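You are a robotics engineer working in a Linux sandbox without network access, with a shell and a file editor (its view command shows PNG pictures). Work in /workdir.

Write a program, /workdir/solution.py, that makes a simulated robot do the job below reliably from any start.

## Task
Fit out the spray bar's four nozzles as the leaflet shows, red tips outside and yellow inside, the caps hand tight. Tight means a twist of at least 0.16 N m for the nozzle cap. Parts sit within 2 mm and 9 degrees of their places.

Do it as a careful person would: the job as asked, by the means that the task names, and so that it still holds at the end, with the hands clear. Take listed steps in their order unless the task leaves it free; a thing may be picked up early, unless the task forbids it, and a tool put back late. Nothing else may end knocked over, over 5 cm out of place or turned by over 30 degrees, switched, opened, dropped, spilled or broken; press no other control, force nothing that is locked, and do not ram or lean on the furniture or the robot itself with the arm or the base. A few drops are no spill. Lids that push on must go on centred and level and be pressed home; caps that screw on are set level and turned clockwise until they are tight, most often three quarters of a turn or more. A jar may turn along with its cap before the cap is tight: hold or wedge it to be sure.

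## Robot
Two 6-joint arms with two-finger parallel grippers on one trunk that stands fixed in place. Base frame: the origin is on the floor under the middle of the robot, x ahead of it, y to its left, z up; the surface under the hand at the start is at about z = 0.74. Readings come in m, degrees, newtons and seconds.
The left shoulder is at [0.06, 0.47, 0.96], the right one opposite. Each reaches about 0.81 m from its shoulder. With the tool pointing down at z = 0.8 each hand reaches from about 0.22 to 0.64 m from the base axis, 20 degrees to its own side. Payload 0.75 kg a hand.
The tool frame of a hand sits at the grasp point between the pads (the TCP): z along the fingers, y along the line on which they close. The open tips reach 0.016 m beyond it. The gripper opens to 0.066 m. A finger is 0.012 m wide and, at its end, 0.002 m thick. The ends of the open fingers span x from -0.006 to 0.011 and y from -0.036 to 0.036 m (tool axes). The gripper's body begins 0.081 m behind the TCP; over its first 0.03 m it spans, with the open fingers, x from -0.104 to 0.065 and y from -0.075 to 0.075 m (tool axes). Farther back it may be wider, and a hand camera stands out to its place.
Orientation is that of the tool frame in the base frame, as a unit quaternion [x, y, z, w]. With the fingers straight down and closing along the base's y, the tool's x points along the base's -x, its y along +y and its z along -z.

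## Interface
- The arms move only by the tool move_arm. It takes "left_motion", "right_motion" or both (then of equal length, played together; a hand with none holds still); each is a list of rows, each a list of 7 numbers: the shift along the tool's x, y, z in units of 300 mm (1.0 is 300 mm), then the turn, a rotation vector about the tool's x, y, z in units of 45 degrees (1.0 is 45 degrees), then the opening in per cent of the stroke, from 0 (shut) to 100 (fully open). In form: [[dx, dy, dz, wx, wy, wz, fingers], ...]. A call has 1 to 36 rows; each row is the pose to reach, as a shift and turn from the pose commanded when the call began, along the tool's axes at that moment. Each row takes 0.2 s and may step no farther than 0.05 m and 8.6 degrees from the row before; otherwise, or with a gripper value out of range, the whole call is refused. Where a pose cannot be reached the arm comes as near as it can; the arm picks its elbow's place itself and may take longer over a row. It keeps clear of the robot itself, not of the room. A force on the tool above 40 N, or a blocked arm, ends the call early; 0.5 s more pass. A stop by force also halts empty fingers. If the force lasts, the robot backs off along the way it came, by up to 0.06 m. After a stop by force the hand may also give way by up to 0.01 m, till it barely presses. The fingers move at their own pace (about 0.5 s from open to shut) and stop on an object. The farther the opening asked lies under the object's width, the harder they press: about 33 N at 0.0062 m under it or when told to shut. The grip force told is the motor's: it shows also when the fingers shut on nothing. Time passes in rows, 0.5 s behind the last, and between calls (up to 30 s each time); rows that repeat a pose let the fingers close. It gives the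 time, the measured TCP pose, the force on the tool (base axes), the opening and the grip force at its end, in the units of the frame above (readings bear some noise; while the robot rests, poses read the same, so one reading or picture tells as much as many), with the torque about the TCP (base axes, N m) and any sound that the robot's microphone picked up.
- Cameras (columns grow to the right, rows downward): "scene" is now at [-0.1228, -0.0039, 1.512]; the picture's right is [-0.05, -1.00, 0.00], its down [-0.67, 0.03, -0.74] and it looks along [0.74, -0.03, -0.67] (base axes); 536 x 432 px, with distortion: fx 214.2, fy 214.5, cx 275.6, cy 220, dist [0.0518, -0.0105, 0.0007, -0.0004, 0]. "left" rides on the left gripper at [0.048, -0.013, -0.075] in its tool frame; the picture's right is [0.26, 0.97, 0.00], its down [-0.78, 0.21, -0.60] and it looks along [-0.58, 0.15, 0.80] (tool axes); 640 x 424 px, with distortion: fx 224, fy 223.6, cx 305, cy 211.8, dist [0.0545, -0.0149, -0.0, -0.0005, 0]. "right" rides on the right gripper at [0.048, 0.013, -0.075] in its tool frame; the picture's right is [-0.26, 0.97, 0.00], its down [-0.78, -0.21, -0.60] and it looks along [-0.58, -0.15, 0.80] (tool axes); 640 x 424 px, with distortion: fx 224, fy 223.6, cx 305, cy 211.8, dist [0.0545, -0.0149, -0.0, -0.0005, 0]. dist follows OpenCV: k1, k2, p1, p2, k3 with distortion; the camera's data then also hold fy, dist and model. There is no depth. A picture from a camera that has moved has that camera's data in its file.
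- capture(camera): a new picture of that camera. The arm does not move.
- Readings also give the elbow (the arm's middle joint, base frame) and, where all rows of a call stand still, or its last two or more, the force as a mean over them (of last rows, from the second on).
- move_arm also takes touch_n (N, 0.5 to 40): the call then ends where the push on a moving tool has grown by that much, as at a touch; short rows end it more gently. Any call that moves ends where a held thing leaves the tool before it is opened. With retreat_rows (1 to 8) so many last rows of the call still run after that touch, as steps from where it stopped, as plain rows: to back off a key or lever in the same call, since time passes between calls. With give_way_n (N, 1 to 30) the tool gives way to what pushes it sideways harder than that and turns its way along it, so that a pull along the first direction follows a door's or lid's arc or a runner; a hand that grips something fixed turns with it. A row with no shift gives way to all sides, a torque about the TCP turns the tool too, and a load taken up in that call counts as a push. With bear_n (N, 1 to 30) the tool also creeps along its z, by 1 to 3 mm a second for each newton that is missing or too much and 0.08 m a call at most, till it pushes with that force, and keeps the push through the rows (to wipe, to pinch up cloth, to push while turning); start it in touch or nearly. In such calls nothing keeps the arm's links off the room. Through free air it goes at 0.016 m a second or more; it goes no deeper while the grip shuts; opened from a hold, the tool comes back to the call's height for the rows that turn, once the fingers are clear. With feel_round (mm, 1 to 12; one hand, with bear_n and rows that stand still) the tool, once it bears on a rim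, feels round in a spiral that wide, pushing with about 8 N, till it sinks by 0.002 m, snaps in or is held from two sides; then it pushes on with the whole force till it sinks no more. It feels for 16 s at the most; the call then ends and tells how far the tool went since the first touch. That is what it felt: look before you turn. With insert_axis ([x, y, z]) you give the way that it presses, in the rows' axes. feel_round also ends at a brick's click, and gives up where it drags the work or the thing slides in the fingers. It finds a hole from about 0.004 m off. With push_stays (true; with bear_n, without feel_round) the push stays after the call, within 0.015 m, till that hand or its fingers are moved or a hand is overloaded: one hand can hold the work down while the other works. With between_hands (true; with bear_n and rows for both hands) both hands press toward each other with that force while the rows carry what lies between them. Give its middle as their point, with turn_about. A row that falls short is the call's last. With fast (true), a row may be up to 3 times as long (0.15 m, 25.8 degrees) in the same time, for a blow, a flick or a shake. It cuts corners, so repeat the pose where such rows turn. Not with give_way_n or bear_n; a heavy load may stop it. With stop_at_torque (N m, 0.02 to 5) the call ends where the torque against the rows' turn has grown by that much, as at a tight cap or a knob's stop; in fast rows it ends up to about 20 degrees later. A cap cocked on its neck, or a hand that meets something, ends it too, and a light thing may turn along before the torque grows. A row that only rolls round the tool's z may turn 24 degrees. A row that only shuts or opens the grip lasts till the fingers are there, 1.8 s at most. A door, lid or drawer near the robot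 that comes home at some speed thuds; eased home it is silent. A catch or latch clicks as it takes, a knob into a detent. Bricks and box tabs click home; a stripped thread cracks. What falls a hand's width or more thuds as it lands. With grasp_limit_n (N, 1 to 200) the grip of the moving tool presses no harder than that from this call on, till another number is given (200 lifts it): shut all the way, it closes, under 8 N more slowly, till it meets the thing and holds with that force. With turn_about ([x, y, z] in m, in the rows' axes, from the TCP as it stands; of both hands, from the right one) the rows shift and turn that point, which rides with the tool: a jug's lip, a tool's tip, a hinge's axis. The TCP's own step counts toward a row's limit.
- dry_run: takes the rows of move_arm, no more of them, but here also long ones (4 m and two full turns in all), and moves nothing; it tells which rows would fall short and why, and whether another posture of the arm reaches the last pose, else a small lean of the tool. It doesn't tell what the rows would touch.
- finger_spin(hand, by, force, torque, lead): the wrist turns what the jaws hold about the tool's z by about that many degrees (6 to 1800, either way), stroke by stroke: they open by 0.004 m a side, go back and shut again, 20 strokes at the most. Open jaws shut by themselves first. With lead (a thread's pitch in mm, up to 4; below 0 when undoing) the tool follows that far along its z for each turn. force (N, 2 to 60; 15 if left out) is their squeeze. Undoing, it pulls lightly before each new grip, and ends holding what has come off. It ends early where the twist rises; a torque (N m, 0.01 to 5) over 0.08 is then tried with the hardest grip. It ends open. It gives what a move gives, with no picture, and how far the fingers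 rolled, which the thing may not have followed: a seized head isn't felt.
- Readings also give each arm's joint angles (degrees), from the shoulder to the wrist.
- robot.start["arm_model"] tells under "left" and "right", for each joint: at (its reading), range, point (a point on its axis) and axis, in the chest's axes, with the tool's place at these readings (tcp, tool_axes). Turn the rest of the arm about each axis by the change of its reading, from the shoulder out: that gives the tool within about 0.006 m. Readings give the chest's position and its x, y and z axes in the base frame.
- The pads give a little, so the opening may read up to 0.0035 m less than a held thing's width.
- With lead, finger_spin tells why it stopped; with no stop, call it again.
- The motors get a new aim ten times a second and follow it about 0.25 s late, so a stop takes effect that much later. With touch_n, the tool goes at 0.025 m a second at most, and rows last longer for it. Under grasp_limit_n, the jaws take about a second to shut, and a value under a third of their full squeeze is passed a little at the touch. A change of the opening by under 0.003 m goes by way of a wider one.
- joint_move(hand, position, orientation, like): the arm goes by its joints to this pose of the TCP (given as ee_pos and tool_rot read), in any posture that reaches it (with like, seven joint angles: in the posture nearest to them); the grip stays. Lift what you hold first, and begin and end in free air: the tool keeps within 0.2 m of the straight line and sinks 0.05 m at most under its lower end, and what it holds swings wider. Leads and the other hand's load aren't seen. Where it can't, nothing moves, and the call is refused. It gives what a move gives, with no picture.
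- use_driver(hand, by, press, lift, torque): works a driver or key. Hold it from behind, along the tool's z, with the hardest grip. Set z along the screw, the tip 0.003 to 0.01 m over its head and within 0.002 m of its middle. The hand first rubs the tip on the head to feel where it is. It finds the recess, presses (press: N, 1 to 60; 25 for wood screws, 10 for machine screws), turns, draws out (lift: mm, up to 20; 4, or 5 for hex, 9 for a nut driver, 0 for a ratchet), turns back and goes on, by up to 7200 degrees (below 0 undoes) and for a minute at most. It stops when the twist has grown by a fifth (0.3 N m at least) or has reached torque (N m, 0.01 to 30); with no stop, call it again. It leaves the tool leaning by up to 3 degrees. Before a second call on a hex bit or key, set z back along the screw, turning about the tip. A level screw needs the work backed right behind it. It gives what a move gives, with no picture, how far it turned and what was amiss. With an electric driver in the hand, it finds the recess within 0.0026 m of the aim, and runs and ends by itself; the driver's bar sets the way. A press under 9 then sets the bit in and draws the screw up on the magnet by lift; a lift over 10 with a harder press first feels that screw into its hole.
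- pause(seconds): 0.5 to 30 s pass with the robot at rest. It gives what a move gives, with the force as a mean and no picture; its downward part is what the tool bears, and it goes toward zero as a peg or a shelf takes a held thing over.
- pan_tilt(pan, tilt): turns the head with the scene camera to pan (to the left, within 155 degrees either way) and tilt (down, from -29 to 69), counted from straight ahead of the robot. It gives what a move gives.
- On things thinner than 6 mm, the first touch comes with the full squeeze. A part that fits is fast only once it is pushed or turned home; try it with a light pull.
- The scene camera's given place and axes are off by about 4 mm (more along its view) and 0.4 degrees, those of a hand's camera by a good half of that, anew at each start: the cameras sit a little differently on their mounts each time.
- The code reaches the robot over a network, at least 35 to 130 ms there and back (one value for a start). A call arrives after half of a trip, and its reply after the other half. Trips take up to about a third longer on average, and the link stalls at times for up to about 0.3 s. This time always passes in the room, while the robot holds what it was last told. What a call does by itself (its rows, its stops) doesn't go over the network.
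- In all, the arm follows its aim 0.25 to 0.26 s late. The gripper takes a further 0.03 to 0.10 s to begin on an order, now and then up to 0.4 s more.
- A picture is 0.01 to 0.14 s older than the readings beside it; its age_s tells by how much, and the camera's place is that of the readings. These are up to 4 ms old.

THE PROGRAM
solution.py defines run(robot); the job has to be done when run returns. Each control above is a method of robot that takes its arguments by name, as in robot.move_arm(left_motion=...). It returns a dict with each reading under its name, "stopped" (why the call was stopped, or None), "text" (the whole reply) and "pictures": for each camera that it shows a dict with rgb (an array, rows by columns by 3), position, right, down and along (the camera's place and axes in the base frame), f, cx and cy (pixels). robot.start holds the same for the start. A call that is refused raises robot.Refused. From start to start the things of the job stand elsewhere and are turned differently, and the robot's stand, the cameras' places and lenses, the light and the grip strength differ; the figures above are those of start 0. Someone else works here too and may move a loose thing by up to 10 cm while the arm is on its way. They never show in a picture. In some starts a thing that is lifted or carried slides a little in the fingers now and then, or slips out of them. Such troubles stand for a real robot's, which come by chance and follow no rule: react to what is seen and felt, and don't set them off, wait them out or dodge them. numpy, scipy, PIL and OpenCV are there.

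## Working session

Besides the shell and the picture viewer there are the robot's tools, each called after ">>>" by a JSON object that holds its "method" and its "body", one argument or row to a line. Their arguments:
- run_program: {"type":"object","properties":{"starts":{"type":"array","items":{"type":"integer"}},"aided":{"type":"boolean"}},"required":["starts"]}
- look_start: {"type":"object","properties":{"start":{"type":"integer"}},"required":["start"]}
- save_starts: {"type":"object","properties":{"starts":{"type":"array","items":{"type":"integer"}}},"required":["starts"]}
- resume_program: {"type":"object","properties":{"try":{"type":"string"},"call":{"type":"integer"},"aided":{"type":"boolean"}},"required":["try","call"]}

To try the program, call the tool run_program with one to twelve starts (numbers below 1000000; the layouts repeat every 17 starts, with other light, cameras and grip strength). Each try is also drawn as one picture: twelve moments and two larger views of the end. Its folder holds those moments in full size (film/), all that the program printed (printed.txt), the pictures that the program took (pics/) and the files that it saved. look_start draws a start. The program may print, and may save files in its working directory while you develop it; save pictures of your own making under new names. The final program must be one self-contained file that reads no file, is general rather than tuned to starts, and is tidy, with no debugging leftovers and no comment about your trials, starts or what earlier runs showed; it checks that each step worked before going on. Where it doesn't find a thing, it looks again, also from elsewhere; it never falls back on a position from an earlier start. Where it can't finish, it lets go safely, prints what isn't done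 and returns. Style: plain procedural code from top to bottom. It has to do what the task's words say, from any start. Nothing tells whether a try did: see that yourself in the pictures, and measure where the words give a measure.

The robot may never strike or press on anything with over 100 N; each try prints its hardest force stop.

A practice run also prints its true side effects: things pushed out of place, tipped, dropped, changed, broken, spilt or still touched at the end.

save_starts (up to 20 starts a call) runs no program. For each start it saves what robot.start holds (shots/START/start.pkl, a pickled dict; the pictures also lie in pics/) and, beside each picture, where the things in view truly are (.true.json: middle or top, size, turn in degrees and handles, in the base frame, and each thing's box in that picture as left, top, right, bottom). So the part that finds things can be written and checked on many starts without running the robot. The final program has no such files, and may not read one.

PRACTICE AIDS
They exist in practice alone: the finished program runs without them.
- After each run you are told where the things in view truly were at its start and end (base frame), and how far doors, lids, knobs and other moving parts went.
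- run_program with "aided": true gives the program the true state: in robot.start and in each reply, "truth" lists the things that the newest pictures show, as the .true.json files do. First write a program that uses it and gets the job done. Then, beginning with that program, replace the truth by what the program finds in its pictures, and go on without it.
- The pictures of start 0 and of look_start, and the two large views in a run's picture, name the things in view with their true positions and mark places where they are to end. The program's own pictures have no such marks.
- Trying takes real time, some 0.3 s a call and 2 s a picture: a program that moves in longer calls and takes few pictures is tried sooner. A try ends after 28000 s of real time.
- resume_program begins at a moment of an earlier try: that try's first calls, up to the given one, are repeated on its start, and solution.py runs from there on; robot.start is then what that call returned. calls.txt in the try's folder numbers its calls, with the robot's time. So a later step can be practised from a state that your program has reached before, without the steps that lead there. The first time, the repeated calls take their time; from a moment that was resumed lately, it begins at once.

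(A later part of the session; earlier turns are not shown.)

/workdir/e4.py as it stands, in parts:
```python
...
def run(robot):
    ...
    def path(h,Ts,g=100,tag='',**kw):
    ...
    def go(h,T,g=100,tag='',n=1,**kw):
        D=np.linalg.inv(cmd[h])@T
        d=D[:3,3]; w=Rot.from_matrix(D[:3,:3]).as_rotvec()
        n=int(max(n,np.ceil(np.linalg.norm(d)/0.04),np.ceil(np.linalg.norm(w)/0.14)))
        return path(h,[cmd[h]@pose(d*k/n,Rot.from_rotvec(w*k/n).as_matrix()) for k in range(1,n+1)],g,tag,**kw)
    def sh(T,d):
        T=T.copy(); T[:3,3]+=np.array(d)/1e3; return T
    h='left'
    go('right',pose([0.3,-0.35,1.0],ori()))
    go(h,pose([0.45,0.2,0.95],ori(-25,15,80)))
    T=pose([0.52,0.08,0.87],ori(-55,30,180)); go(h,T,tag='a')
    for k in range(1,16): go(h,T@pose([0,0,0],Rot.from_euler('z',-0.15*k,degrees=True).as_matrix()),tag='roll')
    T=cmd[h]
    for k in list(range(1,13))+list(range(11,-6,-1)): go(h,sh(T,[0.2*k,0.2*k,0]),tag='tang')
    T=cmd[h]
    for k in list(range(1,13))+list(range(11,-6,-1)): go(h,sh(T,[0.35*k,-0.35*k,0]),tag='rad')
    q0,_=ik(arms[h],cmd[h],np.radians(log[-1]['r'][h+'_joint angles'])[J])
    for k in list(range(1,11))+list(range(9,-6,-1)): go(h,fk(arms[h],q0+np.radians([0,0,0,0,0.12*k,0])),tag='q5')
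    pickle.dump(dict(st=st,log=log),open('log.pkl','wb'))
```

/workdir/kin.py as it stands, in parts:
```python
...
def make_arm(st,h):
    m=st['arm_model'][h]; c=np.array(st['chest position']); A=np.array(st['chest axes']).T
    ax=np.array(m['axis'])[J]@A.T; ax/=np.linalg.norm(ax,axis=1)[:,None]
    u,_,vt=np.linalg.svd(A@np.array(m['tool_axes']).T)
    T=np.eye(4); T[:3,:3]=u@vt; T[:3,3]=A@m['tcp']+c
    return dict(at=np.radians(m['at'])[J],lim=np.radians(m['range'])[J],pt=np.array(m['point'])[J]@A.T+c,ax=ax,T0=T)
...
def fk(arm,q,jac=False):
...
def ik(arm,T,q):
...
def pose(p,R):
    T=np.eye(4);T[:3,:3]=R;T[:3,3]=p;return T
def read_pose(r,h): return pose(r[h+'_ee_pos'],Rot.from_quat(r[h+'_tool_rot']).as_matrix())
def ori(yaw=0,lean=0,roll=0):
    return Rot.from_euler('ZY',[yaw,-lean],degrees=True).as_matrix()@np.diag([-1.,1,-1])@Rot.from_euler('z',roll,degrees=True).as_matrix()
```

>>> {"method": "run_program", "body": {
  "starts": [0]
}}

```text
start 0: the program ran to its end; ended at 84 s after 101 calls; force stops 0; side effects: none; picture: runs/007_start0/film.png
truly, at the start (base frame, m): nozzle strainer middle [0.416, 0.444, 0.752], turned -18.0 degrees; swirl core middle [0.458, 0.193, 0.758], turned 150.0 degrees; red spray tip middle [0.397, -0.113, 0.761], turned -97.0 degrees; nozzle strainer middle [0.42, 0.11, 0.766], turned 74.0 degrees; swirl core middle [0.49, 0.435, 0.747], turned -2.0 degrees; yellow spray tip middle [0.297, -0.193, 0.748], turned 110.0 degrees; nozzle strainer middle [0.329, 0.267, 0.766], turned -161.0 degrees; swirl core middle [0.494, 0.381, 0.758], turned 179.0 degrees; yellow spray tip middle [0.325, -0.128, 0.761], turned -101.0 degrees; nozzle strainer middle [0.285, 0.319, 0.752], turned 78.0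 degrees; red spray tip middle [0.49, 0.13, 0.761], turned 161.0 degrees; nozzle cap middle [0.494, -0.171, 0.763], turned 151.0 degrees; nozzle cap middle [0.374, 0.235, 0.763], turned 128.0 degrees; nozzle cap middle [0.494, -0.106, 0.763], turned 25.0 degrees; nozzle cap middle [0.356, -0.239, 0.749], turned 157.0 degrees; blue spray tip middle [0.44, -0.134, 0.761], turned -90.0 degrees
truly, at the end (base frame, m): nozzle strainer middle [0.416, 0.444, 0.752], turned -18.0 degrees; swirl core middle [0.458, 0.193, 0.758], turned 150.0 degrees; red spray tip middle [0.397, -0.113, 0.761], turned -97.0 degrees; nozzle strainer middle [0.42, 0.11, 0.766], turned 74.0 degrees; swirl core middle [0.49, 0.435, 0.747], turned -2.0 degrees; yellow spray tip middle [0.297, -0.193, 0.748], turned 110.0 degrees; nozzle strainer middle [0.329, 0.267, 0.766], turned -161.0 degrees; swirl core middle [0.494, 0.381, 0.758], turned 179.0 degrees; yellow spray tip middle [0.325, -0.128, 0.761], turned -101.0 degrees; nozzle strainer middle [0.285, 0.319, 0.752], turned 78.0 degrees; red spray tip middle [0.49, 0.13, 0.761], turned 161.0 degrees; nozzle cap middle [0.494, -0.171, 0.763], turned 151.0 degrees; nozzle cap middle [0.374, 0.235, 0.763], turned 128.0 degrees; nozzle cap middle [0.494, -0.106, 0.763], turned 25.0 degrees; nozzle cap middle [0.356, -0.239, 0.749], turned 157.0 degrees; spray bar pipe middle [0.545, 0.11, 0.781], turned -90.0 degrees
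```

```bash
cd /workdir && R=$(ls -d runs/*_start0 | tail -1); echo $R; python3 - $R <<'E'
import pickle,numpy as np,sys
from kin import *
np.set_printoptions(precision=2,suppress=True,linewidth=250)
d=pickle.load(open(sys.argv[1]+'/log.pkl','rb'))
st=d['st']; arms={h:make_arm(st,h) for h in ('left','right')}
h='left'
for tag in ['roll','tang','rad','q5']:
    E=[e for e in d['log'] if e['tag']==tag]
    T=np.array([read_pose(e['r'],h) for e in E]); C=np.array([e['cmd'] for e in E])
    q=np.degrees([ik(arms[h],t,np.radians(e['r'][h+'_joint angles'])[J])[0] for t,e in zip(T,E)])
    qj=np.array([e['r'][h+'_joint angles'] for e in E])[:,J]
    A=np.array([[.707,.707,0],[.707,-.707,0],[0,0,1]])
    p=(T[:,:3,3]-C[0,:3,3])@A.T*1e3; c=(C[:,:3,3]-C[0,:3,3])@A.T*1e3
    f=lambda a:' '.join('%.1f'%v for v in a)
    print(tag,q[0])
    if tag=='roll': print(f(q[:,5]-q[0,5])); print(f(qj[:,5]-q[0,5]))
    if tag=='q5': print(f(q[:,4]-q[0,4])); print(f(qj[:,4]-q[0,4]))
    if tag!='roll': print('cmd',f(c[:,0 if tag=='tang' else 1]))
    for k in range(3): print('trz'[k],f(p[:,k]))
E
```

```text
runs/007_start0
roll [  38.32   31.96   82.29    4.88   37.28 -175.  ]
0.0 0.0 0.0 0.0 0.6 0.6 0.6 0.6 0.6 1.5 1.5 1.4 1.5 2.2 2.1
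-0.4 -0.2 0.0 0.0 0.7 0.7 0.7 0.7 0.7 1.4 1.4 1.4 1.4 2.1 2.1
t 7.4 7.1 6.8 6.7 6.8 6.8 6.6 6.6 6.5 6.7 6.7 6.6 6.4 6.6 6.6
r -25.5 -24.8 -24.7 -24.7 -23.8 -23.8 -25.1 -25.0 -24.9 -24.5 -24.5 -24.4 -24.5 -24.3 -24.0
z 14.5 14.7 14.6 14.6 15.4 15.3 14.2 14.3 14.3 14.5 14.5 14.5 14.6 14.7 14.6
tang [  38.51   32.03   82.31    4.51   36.69 -172.92]
cmd 0.0 0.3 0.6 0.8 1.1 1.4 1.7 2.0 2.3 2.5 2.8 3.1 2.8 2.5 2.3 2.0 1.7 1.4 1.1 0.8 0.6 0.3 0.0 -0.3 -0.6 -0.8 -1.1 -1.4 -1.7
t 6.4 6.3 6.3 6.3 6.3 6.3 6.4 6.3 6.4 6.4 6.4 6.4 6.4 6.4 6.4 6.6 6.6 6.6 6.6 6.6 6.6 6.6 6.6 6.6 6.4 6.4 6.4 5.4 5.4
r -23.9 -24.0 -24.0 -24.0 -24.0 -24.0 -24.0 -24.1 -24.2 -24.2 -24.3 -24.3 -24.3 -24.3 -24.3 -24.4 -24.5 -24.5 -24.5 -24.5 -24.5 -24.5 -24.5 -24.5 -24.5 -24.5 -24.5 -24.3 -24.3
z 14.6 14.5 14.3 14.3 14.2 14.1 14.1 14.0 13.9 13.8 13.7 13.7 13.6 13.6 13.6 13.6 13.5 13.5 13.4 13.4 13.4 13.4 13.3 13.2 13.2 13.2 13.2 12.9 12.9
rad [  38.6    32.15   82.44    4.51   36.58 -172.82]
cmd 0.0 0.5 1.0 1.5 2.0 2.5 3.0 3.5 4.0 4.5 4.9 5.4 4.9 4.5 4.0 3.5 3.0 2.5 2.0 1.5 1.0 0.5 -0.0 -0.5 -1.0 -1.5 -2.0 -2.5 -3.0
t 7.1 7.1 7.0 7.2 7.3 7.2 7.3 7.2 7.2 7.2 7.2 7.4 7.4 7.4 7.4 7.4 7.4 7.4 7.4 7.1 7.1 6.7 6.6 6.6 6.6 6.6 6.0 6.1 6.0
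r -24.7 -24.7 -24.6 -24.4 -23.9 -23.1 -22.5 -22.3 -22.1 -21.4 -21.0 -20.1 -19.9 -19.9 -19.8 -19.8 -19.9 -20.3 -20.9 -21.6 -21.7 -23.0 -23.1 -23.2 -24.7 -24.7 -26.0 -26.1 -26.2
z 12.8 12.9 12.9 13.6 14.1 14.9 14.5 14.5 14.5 15.0 14.8 14.8 14.8 14.8 14.8 14.7 14.6 13.8 12.8 11.6 11.4 10.0 10.0 9.9 7.8 7.8 6.1 6.1 6.2
q5 [  38.7    32.75   82.5     4.36   36.83 -143.82]
0.0 0.0 0.1 0.1 0.1 0.6 0.6 0.6 0.5 0.5 0.5 0.5 0.5 0.5 0.5 0.7 0.2 0.1 0.2 -0.0 -0.0 -0.1 -0.1 -0.0 -0.3
-0.0 -0.0 0.2 0.2 0.2 0.5 0.6 0.6 0.6 0.6 0.6 0.6 0.6 0.6 0.6 0.7 0.2 0.3 0.3 -0.0 -0.0 -0.0 -0.0 -0.0 -0.2
cmd 0.0 -0.4 -0.7 -1.1 -1.4 -1.8 -2.1 -2.5 -2.8 -3.2 -2.8 -2.5 -2.1 -1.8 -1.4 -1.1 -0.7 -0.4 0.0 0.4 0.7 1.1 1.4 1.8 2.1
t 6.3 6.2 4.8 4.7 4.7 4.5 4.4 4.4 3.9 3.9 3.5 3.5 3.5 3.5 3.5 3.4 3.9 4.0 4.0 5.2 5.2 5.2 5.2 5.2 6.0
r -23.3 -23.4 -23.5 -23.6 -23.6 -25.5 -25.7 -25.6 -25.6 -25.6 -25.8 -25.8 -25.8 -25.7 -25.7 -25.9 -24.3 -24.5 -24.4 -23.4 -23.4 -23.4 -23.4 -23.5 -23.0
z 6.1 6.2 6.5 6.5 6.6 5.1 5.1 5.3 5.4 5.5 5.4 5.5 5.6 5.7 5.8 5.9 6.9 6.8 7.0 7.6 7.6 7.7 7.8 7.9 8.3
```

```bash
cd /workdir && python3 - <<'E'
s=open('e4.py').read()
a=s.index("    T=pose([0.52,0.08,0.87]"); b=s.index("    pickle.dump")
s=s[:a]+'''    T=pose([0.52,0.08,0.87],ori(-25,30,180)); go(h,T,tag='a')
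    W=pose([0,0,0],Rot.from_euler('z',-2,degrees=True).as_matrix())
    for k in list(range(1,10))+list(range(8,-3,-1)): go(h,sh(T,[0.2*k,0.2*k,0]),tag='tang')
    T=cmd[h]
    for k in list(range(1,13))+list(range(11,-6,-1)): U=sh(T,[0.2*k,0.2*k,0]); path(h,[U@W,U],tag='tangw')
    T=cmd[h]
    for k in list(range(1,13))+list(range(11,-6,-1)): U=sh(T,[0.35*k,-0.35*k,0]); path(h,[U@W,U],tag='rad')
    q0,_=ik(arms[h],cmd[h],np.radians(log[-1]['r'][h+'_joint angles'])[J])
    for k in list(range(1,11))+list(range(9,-6,-1)): U=fk(arms[h],q0+np.radians([0,0,0,0,0.12*k,0])); path(h,[U@W,U],tag='q5')
'''+s[b:]
open('e4.py','w').write(s)
E
cat kin.py e4.py > solution.py
cat > an4.py <<'E'
import pickle,numpy as np,sys
from kin import *
np.set_printoptions(precision=2,suppress=True,linewidth=250)
d=pickle.load(open(sys.argv[1]+'/log.pkl','rb'))
st=d['st']; arms={h:make_arm(st,h) for h in ('left','right')}
h='left'
for tag in ['tang','tangw','rad','q5']:
    E=[e for e in d['log'] if e['tag']==tag]
    T=np.array([read_pose(e['r'],h) for e in E]); C=np.array([e['cmd'] for e in E])
    q=np.degrees([ik(arms[h],t,np.radians(e['r'][h+'_joint angles'])[J])[0] for t,e in zip(T,E)])
    qj=np.array([e['r'][h+'_joint angles'] for e in E])[:,J]
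    A=np.array([[.707,.707,0],[.707,-.707,0],[0,0,1]])
    p=(T[:,:3,3]-C[0,:3,3])@A.T*1e3; c=(C[:,:3,3]-C[0,:3,3])@A.T*1e3
    f=lambda a:' '.join('%.1f'%v for v in a)
    print(tag,q[0])
    if tag=='q5': print(f(qj[:,4]-q[0,4]))
    print('cmd',f(c[:,0 if tag[0]=='t' else 1]))
    for k in range(3): print('trz'[k],f(p[:,k]))
E
```

```text
(no output)
```

>>> {"method": "run_program", "body": {
  "starts": [0]
}}

```text
start 0: the program ran to its end; ended at 103 s after 106 calls; force stops 0; side effects: none; picture: runs/008_start0/film.png
truly, at the start (base frame, m): nozzle strainer middle [0.416, 0.444, 0.752], turned -18.0 degrees; swirl core middle [0.458, 0.193, 0.758], turned 150.0 degrees; red spray tip middle [0.397, -0.113, 0.761], turned -97.0 degrees; nozzle strainer middle [0.42, 0.11, 0.766], turned 74.0 degrees; swirl core middle [0.49, 0.435, 0.747], turned -2.0 degrees; yellow spray tip middle [0.297, -0.193, 0.748], turned 110.0 degrees; nozzle strainer middle [0.329, 0.267, 0.766], turned -161.0 degrees; swirl core middle [0.494, 0.381, 0.758], turned 179.0 degrees; yellow spray tip middle [0.325, -0.128, 0.761], turned -101.0 degrees; nozzle strainer middle [0.285, 0.319, 0.752], turned 78.0 degrees; red spray tip middle [0.49, 0.13, 0.761], turned 161.0 degrees; nozzle cap middle [0.494, -0.171, 0.763], turned 151.0 degrees; nozzle cap middle [0.374, 0.235, 0.763], turned 128.0 degrees; nozzle cap middle [0.494, -0.106, 0.763], turned 25.0 degrees; nozzle cap middle [0.356, -0.239, 0.749], turned 157.0 degrees; blue spray tip middle [0.44, -0.134, 0.761], turned -90.0 degrees
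truly, at the end (base frame, m): nozzle strainer middle [0.416, 0.444, 0.752], turned -18.0 degrees; swirl core middle [0.458, 0.193, 0.758], turned 150.0 degrees; red spray tip middle [0.397, -0.113, 0.761], turned -97.0 degrees; nozzle strainer middle [0.42, 0.11, 0.766], turned 74.0 degrees; swirl core middle [0.49, 0.435, 0.747], turned -2.0 degrees; yellow spray tip middle [0.297, -0.193, 0.748], turned 110.0 degrees; nozzle strainer middle [0.329, 0.267, 0.766], turned -161.0 degrees; swirl core middle [0.494, 0.381, 0.758], turned 179.0 degrees; yellow spray tip middle [0.325, -0.128, 0.761], turned -101.0 degrees; nozzle strainer middle [0.285, 0.319, 0.752], turned 78.0 degrees; red spray tip middle [0.49, 0.13, 0.761], turned 161.0 degrees; nozzle cap middle [0.494, -0.171, 0.763], turned 151.0 degrees; nozzle cap middle [0.374, 0.235, 0.763], turned 128.0 degrees; nozzle cap middle [0.494, -0.106, 0.763], turned 25.0 degrees; nozzle cap middle [0.356, -0.239, 0.749], turned 157.0 degrees; spray bar pipe middle [0.545, 0.11, 0.781], turned -90.0 degrees
```

```bash
cd /workdir && python3 an4.py $(ls -d runs/*_start0 | tail -1)
```

```text
tang [  43.07   37.72   75.34  -14.83   39.4  -152.52]
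cmd 0.0 0.3 0.6 0.8 1.1 1.4 1.7 2.0 2.3 2.0 1.7 1.4 1.1 0.8 0.6 0.3 0.0 -0.3 -0.6 -0.8
t 2.8 2.7 2.7 2.7 2.7 2.7 2.7 2.7 2.7 2.7 2.7 2.8 2.8 2.8 2.8 2.8 2.8 2.8 2.7 2.6
r -1.8 -1.7 -1.6 -1.6 -1.4 -1.4 -1.3 -1.1 -1.1 -1.1 -1.1 -1.1 -1.1 -1.1 -0.8 -0.8 -0.8 -0.8 -0.7 -0.6
z 0.1 0.1 0.1 0.0 0.0 0.0 0.0 0.1 0.0 0.0 -0.1 -0.1 -0.2 -0.2 -0.2 -0.2 -0.3 -0.2 -0.3 -0.4
tangw [  43.11   37.91   75.12  -14.66   39.64 -152.47]
cmd 0.0 0.3 0.6 0.8 1.1 1.4 1.7 2.0 2.3 2.5 2.8 3.1 2.8 2.5 2.3 2.0 1.7 1.4 1.1 0.8 0.6 0.3 0.0 -0.3 -0.6 -0.8 -1.1 -1.4 -1.7
t 2.7 2.8 2.8 2.5 1.7 2.5 2.3 2.3 2.8 2.4 2.3 3.7 3.5 3.7 3.7 4.7 4.2 3.5 3.7 3.8 3.4 2.8 2.5 2.5 1.8 2.6 2.2 1.5 1.5
r -1.7 -0.4 -0.6 -0.4 -0.6 -1.4 -0.9 -1.3 0.1 -1.0 -0.5 -0.6 0.6 -0.6 -0.6 -1.0 -1.0 -0.4 -1.0 -0.0 -0.7 -0.6 -0.6 -1.1 -1.0 -0.6 -0.4 -0.5 -0.8
z -1.0 -0.5 -0.7 -0.7 -0.7 -0.9 -0.7 -0.9 -0.2 -1.0 -0.8 -1.0 -0.1 -1.0 -1.0 -1.0 -1.1 -1.1 -1.7 -1.2 -1.8 -1.8 -1.8 -2.0 -1.8 -1.7 -1.6 -1.7 -1.8
rad [  43.32   38.09   74.83  -14.89   39.69 -152.17]
cmd 0.0 0.5 1.0 1.5 2.0 2.5 3.0 3.5 4.0 4.5 4.9 5.4 4.9 4.5 4.0 3.5 3.0 2.5 2.0 1.5 1.0 0.5 0.0 -0.5 -1.0 -1.5 -2.0 -2.5 -3.0
t 2.8 3.0 3.0 3.0 2.8 2.7 2.1 2.3 1.2 1.6 1.4 1.0 1.1 1.6 0.9 0.7 1.3 1.2 1.3 1.1 1.0 1.3 0.5 1.3 0.6 0.4 1.4 1.2 0.6
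r -0.9 0.8 -0.4 0.6 1.1 1.2 1.8 2.3 2.7 3.6 4.9 4.0 3.8 4.6 4.5 4.2 2.8 3.1 1.9 1.8 0.6 0.3 -0.3 -0.6 -1.7 -1.9 -1.8 -2.8 -3.9
z -0.9 -0.2 -0.3 -0.0 -0.1 0.1 0.1 -0.0 -0.3 -0.4 0.1 -1.0 -1.2 -0.3 -0.6 -1.1 -3.4 -3.3 -4.3 -4.5 -7.0 -7.2 -8.4 -8.1 -10.3 -10.4 -10.1 -11.3 -13.0
q5 [  43.46   38.82   75.73  -15.08   39.05 -151.98]
0.0 -0.1 -0.1 0.5 0.5 0.8 0.8 0.8 0.8 1.1 1.1 1.0 1.0 0.7 0.3 0.3 0.5 0.1 0.0 -0.5 -0.4 -0.1 -0.6 -0.4 -0.6
cmd 0.0 -0.4 -0.7 -1.1 -1.5 -1.8 -2.2 -2.6 -3.0 -3.3 -3.0 -2.6 -2.2 -1.8 -1.5 -1.1 -0.7 -0.4 0.0 0.4 0.7 1.1 1.5 1.8 2.2
t 1.1 0.7 1.0 1.8 1.5 1.6 1.7 1.3 1.8 1.8 1.8 1.6 1.3 1.7 1.5 0.8 1.3 0.8 1.5 0.6 1.0 1.2 1.3 1.1 0.6
r -1.3 -1.2 -1.9 -3.7 -3.5 -4.7 -4.6 -4.4 -4.7 -5.4 -5.4 -4.9 -4.7 -3.6 -2.5 -2.5 -2.9 -2.0 -1.5 -0.6 -0.9 -0.8 0.7 0.0 0.9
z -13.1 -12.9 -13.8 -14.5 -14.3 -14.2 -13.9 -13.7 -13.5 -13.8 -13.6 -13.1 -12.8 -12.2 -11.4 -11.4 -11.3 -10.7 -10.3 -9.9 -10.3 -9.0 -8.5 -8.7 -8.1
```

```bash
mkdir -p /workdir/src && cd /workdir
cat > src/10_base.py <<'E'
"""Fit out the spray bar: strainers, swirl cores, tips, then caps screwed hand tight.

Lengths are in mm, joint angles in radians, and poses are 4 x 4 matrices in the base frame.
"""
import cv2
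import numpy as np
from scipy.spatial.transform import Rotation

HANDS = ("left", "right")
SIDE = {"left": 1.0, "right": -1.0}
JOINTS = [0, 1, 3, 4, 5, 6]  # the third of the seven readings is no joint
X, Y, Z = np.eye(3)


# ---------------------------------------------------------------- geometry

def unit(v):
    return v / np.maximum(np.linalg.norm(v, axis=-1, keepdims=True), 1e-12)


def length(v):
    return float(np.linalg.norm(v))


def angle_between(a, b):
    return float(np.degrees(np.arccos(np.clip(unit(a) @ unit(b), -1, 1))))


def rotation(vector):
    return cv2.Rodrigues(np.asarray(vector, float))[0]


def rotation_vector(matrix):
    return Rotation.from_matrix(matrix).as_rotvec()


def turn(axis, degrees):
    return rotation(np.radians(degrees) * axis)


def pose(position=(0, 0, 0), axes=None):
    result = np.eye(4)
    result[:3, 3] = position
    if axes is not None:
        result[:3, :3] = axes
    return result


def inverse(frame):
    return pose(-frame[:3, 3] @ frame[:3, :3], frame[:3, :3].T)


def apply(frame, points):
    return np.asarray(points) @ frame[:3, :3].T + frame[:3, 3]


def shifted(frame, shift):
    return pose(frame[:3, 3] + shift, frame[:3, :3])


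def squared_up(matrix):
    u, _, vt = np.linalg.svd(matrix)
    return u @ vt


# ---------------------------------------------------------------- kinematics

def forward(arm, q):
    """The tool's pose at these joint angles, and its Jacobian."""
    frame, points, axes = np.eye(4), [], []
    for axis, point, change in zip(arm["axes"], arm["points"], q - arm["at"]):
        points.append(apply(frame, point))
        axes.append(frame[:3, :3] @ axis)
        step = rotation(axis * change)
        frame = frame @ pose(point - step @ point, step)
    frame = frame @ arm["tool"]
    axes = np.array(axes)
    return frame, np.vstack([np.cross(axes, frame[:3, 3] - np.array(points)).T, axes.T])


def refine_joints(arm, tool, q):
    """The joint angles close to q that give this tool pose."""
    scale = np.array([1, 1, 1, 200, 200, 200])
    for _ in range(12):
        frame, jacobian = forward(arm, q)
        error = scale * np.r_[tool[:3, 3] - frame[:3, 3],
                              rotation_vector(tool[:3, :3] @ frame[:3, :3].T)]
        if length(error) < 0.01:
            break
        jacobian = jacobian * scale[:, None]
        q = q + np.linalg.solve(jacobian.T @ jacobian + 40 * np.eye(6), jacobian.T @ error)
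    return q


def camera_pose(picture):
    axes = np.c_[picture["right"], picture["down"], picture["along"]]
    return pose(1000 * np.array(picture["position"]), squared_up(axes))


def tool_pose(reply, hand):
    return pose(1000 * np.array(reply[hand + "_ee_pos"]),
                Rotation.from_quat(reply[hand + "_tool_rot"]).as_matrix())


def make_arm(start, hand):
    """An arm's geometry, the corrections to it that pictures will tell, and its state."""
    model = start["arm_model"][hand]
    chest = pose(1000 * np.array(start["chest position"]), np.array(start["chest axes"]).T)
    tool = chest @ pose(1000 * np.array(model["tcp"]), squared_up(np.array(model["tool_axes"]).T))
    at = np.radians(model["at"])[JOINTS]
    arm = {
        "hand": hand, "at": at, "tool": tool,
        "limits": np.radians(model["range"])[JOINTS],
        "points": apply(chest, 1000 * np.array(model["point"])[JOINTS]),
        "axes": unit(np.array(model["axis"])[JOINTS] @ chest[:3, :3].T),
        "camera": inverse(tool) @ camera_pose(start["pictures"][hand]),
        "offsets": np.zeros(6), "mount": np.zeros(3), "fingertip": np.array([2.5, 0.0, 16.0]),
        "q": at.copy(), "aim": at.copy(), "sag": np.zeros(6),
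        "width": 1000 * start[hand + "_grip_width"], "opening": 1000 * start[hand + "_grip_width"],
    }
    return arm


def true_camera(arm, q):
    return forward(arm, q + arm["offsets"])[0] @ shifted(arm["camera"], arm["mount"])


def grip_pose(arm, q=None):
    """Where the middle between the fingers' ends truly is, with the tool's axes."""
    q = arm["q"] if q is None else q
    return forward(arm, q + arm["offsets"])[0] @ pose(arm["fingertip"])


def camera_in_grip(arm):
    return shifted(arm["camera"], arm["mount"] - arm["fingertip"])


E
cat > src/20_shapes.py <<'E'
# ---------------------------------------------------------------- shapes
# A shape is a set of convex solids with sample points along their edges. An edge's tone is the
# way in which the (logarithmic) colour changes across it, from the inside to the outside.

TONES = {
    "dark": (0.33, 0.33, 0.33), "bright": (-0.33, -0.33, -0.33), "green": (1.0, -1.0, 0.0),
    "red": (-0.6, 0.6, 0.0), "yellow": (-0.3, -0.4, 0.7), "blue": (0.6, 0.0, -0.6),
    "any": (0.0, 0.0, 0.0),
}


def circle(radius, count=24):
    angles = 2 * np.pi * np.arange(count) / count
    return radius * np.c_[np.cos(angles), np.sin(angles)]


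def prism(corners, low, high, tone, place=np.eye(4), spacing=2.0):
    """A convex polygon (corners anticlockwise) drawn out along z."""
    corners = np.c_[corners, np.zeros(len(corners))]
    following = np.roll(corners, -1, axis=0)
    normals = unit(np.cross(following - corners, Z))
    rows = []
    for a, b, normal, before in zip(corners, following, normals, np.roll(normals, 1, axis=0)):
        for start, end, other in ((a + low * Z, b + low * Z, -Z), (a + high * Z, b + high * Z, Z),
                                  (a + low * Z, a + high * Z, before)):
            count = max(1, round(length(end - start) / spacing))
            rows += [(start + (end - start) * (k + 0.5) / count, unit(end - start),
                      unit(normal + other), normal, other) for k in range(count)]
    rows = np.array(rows) @ place[:3, :3].T
    rows[:, 0] += place[:3, 3]
    faces = np.vstack([normals, -Z, Z]) @ place[:3, :3].T
    levels = np.r_[(normals * corners).sum(axis=1), -low, high] + faces @ place[:3, 3]
    return {"rows": rows, "tone": tone, "faces": faces, "levels": levels}


def cylinder(radius, low, high, tone, place=np.eye(4)):
    return prism(circle(1.006 * radius), low, high, tone, place)


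def box(x0, x1, y0, y1, low, high, tone, spacing=3.0):
    return prism([(x0, y0), (x1, y0), (x1, y1), (x0, y1)], low, high, tone, spacing=spacing)


def ring(radius, height, tone, place=np.eye(4)):
    """A circle that shows on a face, such as the mouth of a hole."""
    out = np.c_[circle(1.0), np.zeros(24)]
    up = np.tile(Z, (24, 1))
    rows = np.stack([radius * out + height * Z, np.cross(up, out), out, up, -up], axis=1)
    rows = rows @ place[:3, :3].T
    rows[:, 0] += place[:3, 3]
    return {"rows": rows, "tone": tone}


def shape(*pieces):
    drawn = [piece for piece in pieces if piece["tone"]]
    counts = [len(piece["rows"]) for piece in drawn]
    return {
        "rows": np.concatenate([piece["rows"] for piece in drawn]),
        "tone": np.repeat([piece["tone"] for piece in drawn], counts),
        "colour": np.repeat([TONES[piece["tone"]] for piece in drawn], counts, axis=0),
        "painted": np.repeat(["faces" not in piece for piece in drawn], counts),
        "solids": [piece for piece in pieces if "faces" in piece],
    }


def entry_along(solid, eye, rays):
    """How far along each ray it enters the solid (infinite where it misses)."""
    room = solid["levels"] - solid["faces"] @ eye
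    speed = rays @ solid["faces"].T
    reach = room / np.where(np.abs(speed) < 1e-9, 1e-9, speed)
    enters = np.where(speed < -1e-9, reach, 0).max(axis=1)
    leaves = np.where(speed < -1e-9, np.inf, reach).min(axis=1)
    return np.where(enters < leaves, enters, np.inf)


def outline(model, eye):
    """The edge samples that stand out from this viewpoint, and their outward directions."""
    points, tangents, outward, first, second = model["rows"].transpose(1, 0, 2)
    rays = points - eye
    chosen = np.flatnonzero((first * rays).sum(axis=1) * (second * rays).sum(axis=1) < 0)
    rays, painted = rays[chosen], model["painted"][chosen]
    across = unit(np.cross(tangents[chosen], rays))
    across *= np.sign((across * outward[chosen]).sum(axis=1))[:, None]
    probes = rays + np.where(painted, 0, 0.7)[:, None] * across
    near = 1 - 0.5 / np.linalg.norm(rays, axis=1)
    seen = ~painted | (np.abs((first[chosen] * unit(rays)).sum(axis=1)) > 0.3)
    for solid in model["solids"]:
        alike = ~painted & (model["tone"][chosen] == solid["tone"])
        entry = entry_along(solid, eye, probes)
        seen &= np.where(alike, np.isinf(entry), entry > near)
    return chosen[seen], across[seen]


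E
cat > src/30_edges.py <<'E'
# ---------------------------------------------------------------- pictures

def project(lens, points):
    """Pixels of points given in the camera's own frame."""
    fx, fy, cx, cy, k1, k2, p1, p2, k3 = lens
    depth = np.maximum(points[..., 2], 1.0)
    x, y = points[..., 0] / depth, points[..., 1] / depth
    r2 = np.minimum(x * x + y * y, 4.0)
    radial = 1 + r2 * (k1 + r2 * (k2 + r2 * k3))
    inside = r2 < 4.0
    u = x * radial + inside * (2 * p1 * x * y + p2 * (r2 + 2 * x * x))
    v = y * radial + inside * (2 * p2 * x * y + p1 * (r2 + 2 * y * y))
    return np.stack([fx * u + cx, fy * v + cy], axis=-1)


def pixels_of(view, points):
    return project(view["lens"], apply(inverse(view["camera"]), points))


def rays_of(view, pixels):
    fx, fy, cx, cy = view["lens"][:4]
    matrix = np.array([[fx, 0, cx], [0, fy, cy], [0, 0, 1]])
    flat = cv2.undistortPoints(np.reshape(pixels, (-1, 1, 2)).astype(float), matrix,
                               view["lens"][4:])[:, 0]
    return unit(np.c_[flat, np.ones(len(flat))]) @ view["camera"][:3, :3].T


def sample(image, pixels):
    """The image's values at an (n, m, 2) array of pixels."""
    return cv2.remap(image, pixels.astype(np.float32), None, cv2.INTER_LINEAR)


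def log_colours(view):
    return np.log(cv2.GaussianBlur(view["rgb"].astype(np.float32), (0, 0), 0.7) + 25)


def is_free(view, pixels):
    """Which pixels lie in the picture and clear of the fingers."""
    rows, columns = view["free"].shape
    u = np.clip(np.rint(pixels[..., 0]), 0, columns - 1).astype(int)
    v = np.clip(np.rint(pixels[..., 1]), 0, rows - 1).astype(int)
    return view["free"][v, u] > 0


def match_edges(view, model, place, reach, screens=()):
    """Search the picture across the model's outline, up to reach pixels either way.

    Gives the edge points, how many pixels each moves outward per mm of shift, the offsets at
    which edges were found, and how clear these are (0 to 1). Screens are (solid, pose) pairs
    that may stand in front.
    """
    eye = view["camera"][:3, 3]
    chosen, across = outline(model, apply(inverse(place), eye))
    points = apply(place, model["rows"][chosen, 0])
    keep = is_free(view, pixels_of(view, points))
    for solid, frame in screens:
        keep &= entry_along(solid, apply(inverse(frame), eye), (points - eye) @ frame[:3, :3]) > 0.98
    chosen, points, across = chosen[keep], points[keep], across[keep] @ place[:3, :3].T
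    if not len(chosen):
        return {"points": points, "slope": points, "offset": np.zeros(0), "clear": np.zeros(0),
                "chosen": chosen}
    spread = pixels_of(view, points[:, None] + 0.05 * np.vstack([np.zeros(3), np.eye(3)]))
    pixels, per_mm = spread[:, 0], (spread[:, 1:] - spread[:, :1]) / 0.05
    along = unit(np.einsum("nk,nkp->np", model["rows"][chosen, 1] @ place[:3, :3].T, per_mm))
    normal = along[:, ::-1] * (1, -1)
    normal *= np.sign(np.einsum("nk,nkp,np->n", across, per_mm, normal))[:, None]
    steps = np.arange(-reach - 1.5, reach + 1.51, 0.5)
    line = pixels[:, None] + steps[:, None] * normal[:, None]
    profile = sum(sample(view["log"], line + side * along[:, None]) for side in (-1, 0, 1)) / 3
    change = profile[:, 4:] - profile[:, :-4]
    grey = change.mean(axis=2)
    either = np.sqrt(grey ** 2 + 3 * ((change - grey[..., None]) ** 2).sum(axis=2))
    strength = np.where((model["tone"][chosen] == "any")[:, None], either,
                        np.einsum("nsc,nc->ns", change, model["colour"][chosen]))
    before, middle, after = strength[:, :-2], strength[:, 1:-1], strength[:, 2:]
    steps = steps[3:-3]
    peaks = np.where((middle >= before) & (middle > after), np.maximum(middle, 0), 0)
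    best = np.arange(len(peaks)), (peaks * np.exp(-0.7 * (steps / reach) ** 2)).argmax(axis=1)
    bend = np.minimum(before[best] - 2 * middle[best] + after[best], -1e-6)
    offset = steps[best[1]] + np.clip(0.25 * (before[best] - after[best]) / bend, -0.25, 0.25)
    clear = np.clip((peaks[best] - 0.03) / 0.12, 0, 1)
    clear *= is_free(view, pixels + offset[:, None] * normal)
    return {"points": points, "slope": np.einsum("nkp,np->nk", per_mm, normal), "offset": offset,
            "clear": clear, "chosen": chosen}


def twist_rows(match, centre):
    """Pixels that each edge moves for a shift and a small turn about the centre."""
    return np.c_[match["slope"], np.cross(match["points"] - centre, match["slope"])]


def robust_step(rows, offsets, clear, state, spread, tolerance):
    """The step that best explains the offsets, with state kept to about its spread."""
    prior = np.diag(1.0 / np.asarray(spread, float) ** 2)
    step = np.zeros(rows.shape[1])
    for scale in tolerance * np.array([3, 2, 1.4, 1, 1, 1]):
        weight = clear / (1 + ((offsets - rows @ step) / scale) ** 2) ** 2
        step = np.linalg.solve((rows.T * weight) @ rows + prior,
                               rows.T @ (weight * offsets) - prior @ state)
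    return step


def agreement(match, tolerance=1.0):
    return match["clear"] * np.exp(-0.5 * (match["offset"] / tolerance) ** 2)


E
cat > dev.py <<'E'
import os
os.environ['OMP_NUM_THREADS']='1'; os.environ['OPENBLAS_NUM_THREADS']='1'
import glob,pickle,sys,time,json
for _f in sorted(glob.glob('/workdir/src/*.py')): exec(compile(open(_f).read(),_f,'exec'))
np.set_printoptions(precision=2,suppress=True,linewidth=170)
def draw(view,matches,scale=2,crop=None,gain=1.3):
    im=np.clip(view['rgb'][:,:,::-1]*gain,0,255).astype(np.uint8); x0=y0=0
    if crop is not None:
        x0,y0,w,h=[int(v) for v in crop]; im=cv2.getRectSubPix(im,(w,h),(x0+(w-1)/2,y0+(h-1)/2))
    im=cv2.resize(im,None,fx=scale,fy=scale,interpolation=cv2.INTER_CUBIC)
    for m in matches:
        if not len(m['points']): continue
        for p,a in zip(pixels_of(view,m['points']),agreement(m)):
            cv2.circle(im,(int((p[0]-x0+.5)*scale),int((p[1]-y0+.5)*scale)),1,(0,255,0) if a>0.4 else (255,0,255),-1)
    return im
def tile(ims,cols,out='v/a.png'):
    h=max(i.shape[0] for i in ims); w=max(i.shape[1] for i in ims); M=np.zeros(((len(ims)+cols-1)//cols*h,cols*w,3),np.uint8)
    for k,i in enumerate(ims): M[k//cols*h:k//cols*h+i.shape[0],k%cols*w:k%cols*w+i.shape[1]]=i
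    cv2.imwrite('/workdir/'+out,M)
def lens_of(p): return np.r_[p['f'],p['fy'],p['cx'],p['cy'],p['dist']]
E
cat > geo1.py <<'E'
from dev import *
E=pickle.load(open('geo_views.pkl','rb'))[:-3]
st=pickle.load(open('shots/0/start.pkl','rb')); arms={h:make_arm(st,h) for h in HANDS}
FING=np.array([(4.6,0,0),(-4.6,0,0),(-36,9.4,-71),(15,8,-75),(5.5,36,-37),(20,50,-60),(-36,70,-75),(20,70,-75)])
V=[]
for e in E:
    C=e['C'].copy(); C[:3,3]*=1000; h=e['h']; a=arms[h]
    v=dict(rgb=e['pic']['rgb'],lens=lens_of(e['pic']),camera=C,q=e['q'],hand=h); v['log']=log_colours(v)
    free=np.zeros((424,640),np.uint8); free[3:-3,3:-3]=1; w=e['r'][h+'_grip_width']*1000
    for s in(-1,1):
        P=(FING+[0,w/2,0])*[1,s,1]+[5.5,0,12.8]
        hull=cv2.convexHull(project(v['lens'],apply(inverse(a['camera']),P)).astype(np.int32)); cv2.fillConvexPoly(free,hull,0); cv2.polylines(free,[hull],True,0,16)
    v['free']=free; V.append(v)
G=dict(bx=75,n1=45,n2=135,top=55,ro=10.3,ri=8.1,blk=14,blkh=32,fx0=49,fx1=101,fy=162,fh=8,fxi=60.5,tee=12,teex=12,tee0=4,tee1=28,rx=-15,ry=75,rdy=55,rh=11,rr=5.3,pz=16,pr=8,sx0=55,sx1=95,sy=156,sz=9,sr=3,hx=150,hy=320,stop=128,px=0,py=0)
def build(g):
    g=type('G',(),g); P=[box(-g.hx,g.hx,-g.hy,g.hy,-14,0,'green',10.)]
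    sp=lambda *a:box(*a,spacing=3.07)
    P+=[box(g.fx0,g.fxi,-g.fy,g.fy,0,g.fh,'dark',3.0*g.fy/162)]
    for s in(-1,1):
        P+=[sp(g.fx0,g.fx1,*sorted((s*150,s*g.fy)),0,g.fh,'dark'),sp(90,g.fx1,*sorted((s*g.stop,s*150)),0,g.fh,'dark')]
        P+=[ring(g.sr,g.sz,'bright',pose((x,s*g.sy,0))) for x in(g.sx0,g.sx1)]
    for y in(-g.n2,-g.n1,g.n1,g.n2):
        P+=[sp(g.bx-g.blk,g.bx+g.blk,y-g.blk,y+g.blk,0,g.blkh,'dark'),cylinder(g.ro,g.top-16,g.top,'dark',pose((g.bx,y,0))),cylinder(12,30,38,None,pose((g.bx,y,0))),ring(g.ri,g.top,'dark',pose((g.bx,y,0)))]
    P+=[sp(g.bx-g.teex,g.bx+g.teex,-g.tee,g.tee,g.tee0,g.tee1,'yellow'),cylinder(8,-135,135,None,pose((75,0,16),turn(X,90))),box(80,120,-10,10,6,26,None)]
    P+=[ring(g.rr,g.rh,'dark',pose((g.rx,g.ry+k*g.rdy,0))) for k in range(4)]
    return shape(*P)
B=pose((455,110,754)); keys=[k for k in G if k not in('pz','pr','hy','px','py')]; x=np.zeros(len(keys)+6*len(V)+1); K=len(keys)
for it,reach in enumerate([8,6,5,4,3,2,2,2]):
    M=build(G); D=[]
    for k in keys:
        for eps in(1e-3,-1e-3):
            r=build({**G,k:G[k]+eps})['rows']
            if r.shape==M['rows'].shape: D.append((r[:,0]-M['rows'][:,0])/eps); break
    D=np.array(D); ms=[match_edges(v,M,B,reach) for v in V]; A=[]
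    for i,(v,m) in enumerate(zip(V,ms)):
        a=np.zeros((len(m['offset']),len(x))); a[:,:K]=np.einsum('knc,nc->nk',D[:,m['chosen']],m['slope']); a[:,K+6*i:K+6*i+6]=-twist_rows(m,v['camera'][:3,3]); a[:,-1]=M['tone'][m['chosen']]=='dark'; A.append(a)
    x[-1]=0
    o=np.concatenate([m['offset'] for m in ms]); c=np.concatenate([m['clear'] for m in ms])
    s=robust_step(np.vstack(A),o,c,x,np.r_[[3 if it>1 else .01]*K,[4,4,4,.02,.02,.02]*len(V),1],reach/3); x+=s
    for k,d in zip(keys,s): G[k]+=d
    for i,v in enumerate(V): d=s[K+6*i:K+6*i+6]; v['camera']=pose(v['camera'][:3,3]+d[:3],rotation(d[3:])@v['camera'][:3,:3])
    print(reach,len(o),np.median(np.abs(o[c>0.5])),x[-1])
print({k:round(float(v),2) for k,v in G.items()})
for v in V: del v['log']
pickle.dump(V,open('geo_fit.pkl','wb'))
tile([draw(V[i],[ms[i]],2,c) for i,c in((53,(20,0,320,150)),(55,(240,100,320,190)),(58,(60,0,320,190)),(48,(180,150,320,190)))],2)
E
time python3 geo1.py
```

```text
8 24599 3.6300488695242583 -0.8549203668549968
6 24608 0.7824741681537242 -0.44032632612315076
5 24515 0.581809318692145 -0.4384853707240692
4 24053 0.4206143946466745 -0.4331738809992647
3 23702 0.4076932373513613 -0.4038101076174381
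2 23743 0.3842491085383253 -0.3541505792098694
2 23658 0.3581260854463354 -0.35247453095709713
2 23620 0.35791074078969676 -0.3547501910359566
{'bx': 74.63, 'n1': 45.24, 'n2': 135.54, 'top': 54.6, 'ro': 10.72, 'ri': 7.9, 'blk': 13.89, 'blkh': 29.78, 'fx0': 47.99, 'fx1': 101.33, 'fy': 162.35, 'fh': 9.06, 'fxi': 64.07, 'tee': 10.29, 'teex': 10.42, 'tee0': 8.95, 'tee1': 28.08, 'rx': -15.85, 'ry': 75.33, 'rdy': 58.14, 'rh': 10.09, 'rr': 5.49, 'pz': 16.0, 'pr': 8.0, 'sx0': 53.85, 'sx1': 95.3, 'sy': 156.13, 'sz': 9.88, 'sr': 3.06, 'hx': 149.85, 'hy': 320.0, 'stop': 130.07, 'px': 0.0, 'py': 0.0}
real	0m43.890s
user	0m41.854s
sys	0m1.848s
```

View /workdir/v/a.png

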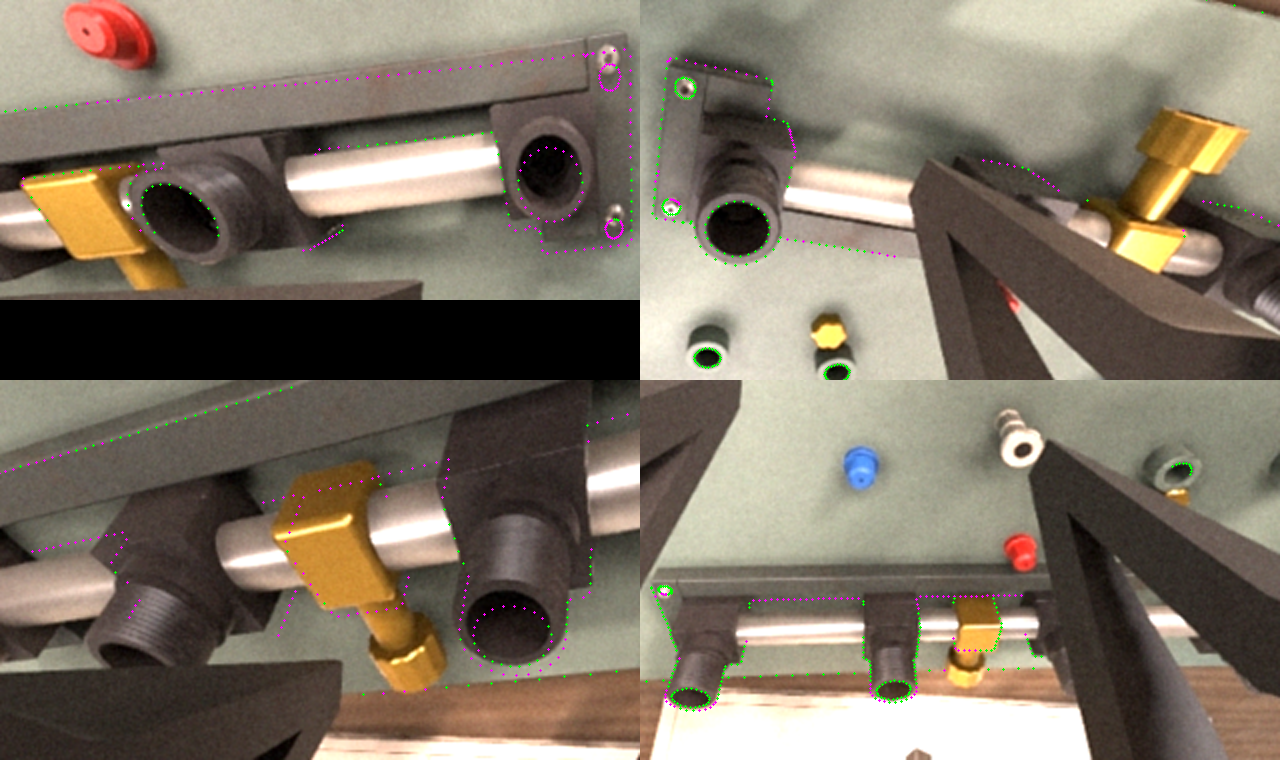

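```bash
cd /workdir && python3 - <<'E'
s=open('src/20_shapes.py').read()
old=s[s.index("    probes = rays + np.where"):s.index("    return chosen[seen]")]
new='''    near = 1 - 0.5 / np.linalg.norm(rays, axis=1)
    seen = ~painted | (np.abs((first[chosen] * unit(rays)).sum(axis=1)) > 0.3)
    for solid in model["solids"]:
        alike = ~painted & (model["tone"][chosen] == solid["tone"])
        entry = entry_along(solid, eye, rays + 0.7 * alike[:, None] * across)
        seen &= np.where(alike, np.isinf(entry), entry > near)
'''
open('src/20_shapes.py','w').write(s.replace(old,new))
s=open('geo1.py').read()
s=s.replace("B=pose((455,110,754));",'''B=pose((455,110,754))
G.update(ro=10.5,ri=8,blkh=30,fx0=48.5,fx1=101.5,fh=9,tee=10,teex=10,tee0=6,tee1=26,rx=-15,rdy=58,sx0=54.5,sx1=95.5,sz=10,stop=130,fxi=60.5)
M=build(G); x=np.zeros(18)
for reach in [30,15,8,5,3,3]:
    for v in V: v['camera']=true_camera(arms[v['hand']],v['q'])
    ms=[match_edges(v,M,B,reach) for v in V]; A=[]
    for v,m in zip(V,ms):
        a=arms[v['hand']]; T,Jm=forward(a,v['q']+a['offsets']); r=np.zeros((len(m['offset']),18)); k=9*(v['hand']=='right')
        r[:,k:k+6]=-twist_rows(m,T[:3,3])@Jm; r[:,k+6:k+9]=-m['slope']@T[:3,:3]; A.append(r)
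        if reach>10: m['clear']*=M['tone'][m['chosen']]=='green'
    o=np.concatenate([m['offset'] for m in ms]); c=np.concatenate([m['clear'] for m in ms])
    x+=robust_step(np.vstack(A),o,c,x,([.03]*6+[2]*3)*2,reach/3)
    for k,h in enumerate(HANDS): arms[h]['offsets']=x[9*k:9*k+6]; arms[h]['mount']=x[9*k+6:9*k+9]
    print(reach,np.median(np.abs(o[c>0.5])),x*([57.3]*6+[1]*3+[57.3]*6+[1]*3))
for v in V: v['camera']=true_camera(arms[v['hand']],v['q'])
B=B;''').replace("[8,6,5,4,3,2,2,2]","[5,4,3,3,2,2,2,2]").replace("[4,4,4,.02,.02,.02]","[1,1,1,.003,.003,.003]").replace("3 if it>1","3 if it>0")
open('geo1.py','w').write(s)
E
time python3 geo1.py
```

```text
30 6.006429171894126 [ 0.34  0.53 -0.52 -2.02  1.15  3.62 -1.7  -0.11  2.73  0.25  0.61 -0.66 -1.63  1.18 -2.19  1.2   0.25 -3.21]
15 0.6587123025370991 [ 0.33  0.75 -0.98 -1.93  1.62  3.63 -1.87  0.14  2.84  0.25  0.59 -0.69 -1.67  1.24 -2.25  1.59  0.55 -3.67]
8 1.006816109057745 [ 0.53  0.67 -1.03 -2.02  1.71  4.01 -2.07  0.27  3.58  0.23  0.27 -0.55 -1.56  1.43 -2.2   0.86  0.98 -2.9 ]
5 0.7959424669394948 [ 0.53  0.67 -1.03 -2.02  1.71  4.02 -2.03  0.35  3.66  0.2   0.35 -0.7  -1.55  1.55 -2.23  0.77  1.13 -2.98]
3 0.7158017570604591 [ 0.52  0.67 -1.01 -2.01  1.68  4.   -1.97  0.4   3.66  0.17  0.43 -0.81 -1.54  1.63 -2.25  0.71  1.34 -3.21]
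3 0.7040024981449617 [ 0.52  0.67 -1.01 -2.01  1.67  4.   -1.96  0.4   3.64  0.16  0.46 -0.85 -1.54  1.66 -2.26  0.69  1.38 -3.23]
5 26392 0.7733917915450963 -0.38070212284315225
4 26394 0.41613409492977504 -0.36429284391885414
3 25906 0.38331597647635385 -0.3652900909577771
3 25799 0.38367169824675945 -0.3738589810915739
2 25734 0.3783454230358953 -0.35029681779737787
2 25693 0.36929111061844866 -0.34882332373180536
2 25685 0.36667362628128164 -0.3483707506760492
2 25686 0.36650276129940995 -0.3480051002219428
{'bx': 75.01, 'n1': 45.26, 'n2': 135.68, 'top': 54.92, 'ro': 10.75, 'ri': 7.89, 'blk': 13.86, 'blkh': 30.06, 'fx0': 48.43, 'fx1': 101.59, 'fy': 162.37, 'fh': 9.48, 'fxi': 64.02, 'tee': 10.35, 'teex': 10.38, 'tee0': 9.01, 'tee1': 28.39, 'rx': -15.5, 'ry': 75.4, 'rdy': 58.11, 'rh': 10.4, 'rr': 5.48, 'pz': 16.0, 'pr': 8.0, 'sx0': 54.22, 'sx1': 95.56, 'sy': 156.23, 'sz': 10.25, 'sr': 3.12, 'hx': 150.14, 'hy': 320.0, 'stop': 130.29, 'px': 0.0, 'py': 0.0}
real	0m47.244s
user	0m45.140s
sys	0m1.972s
```

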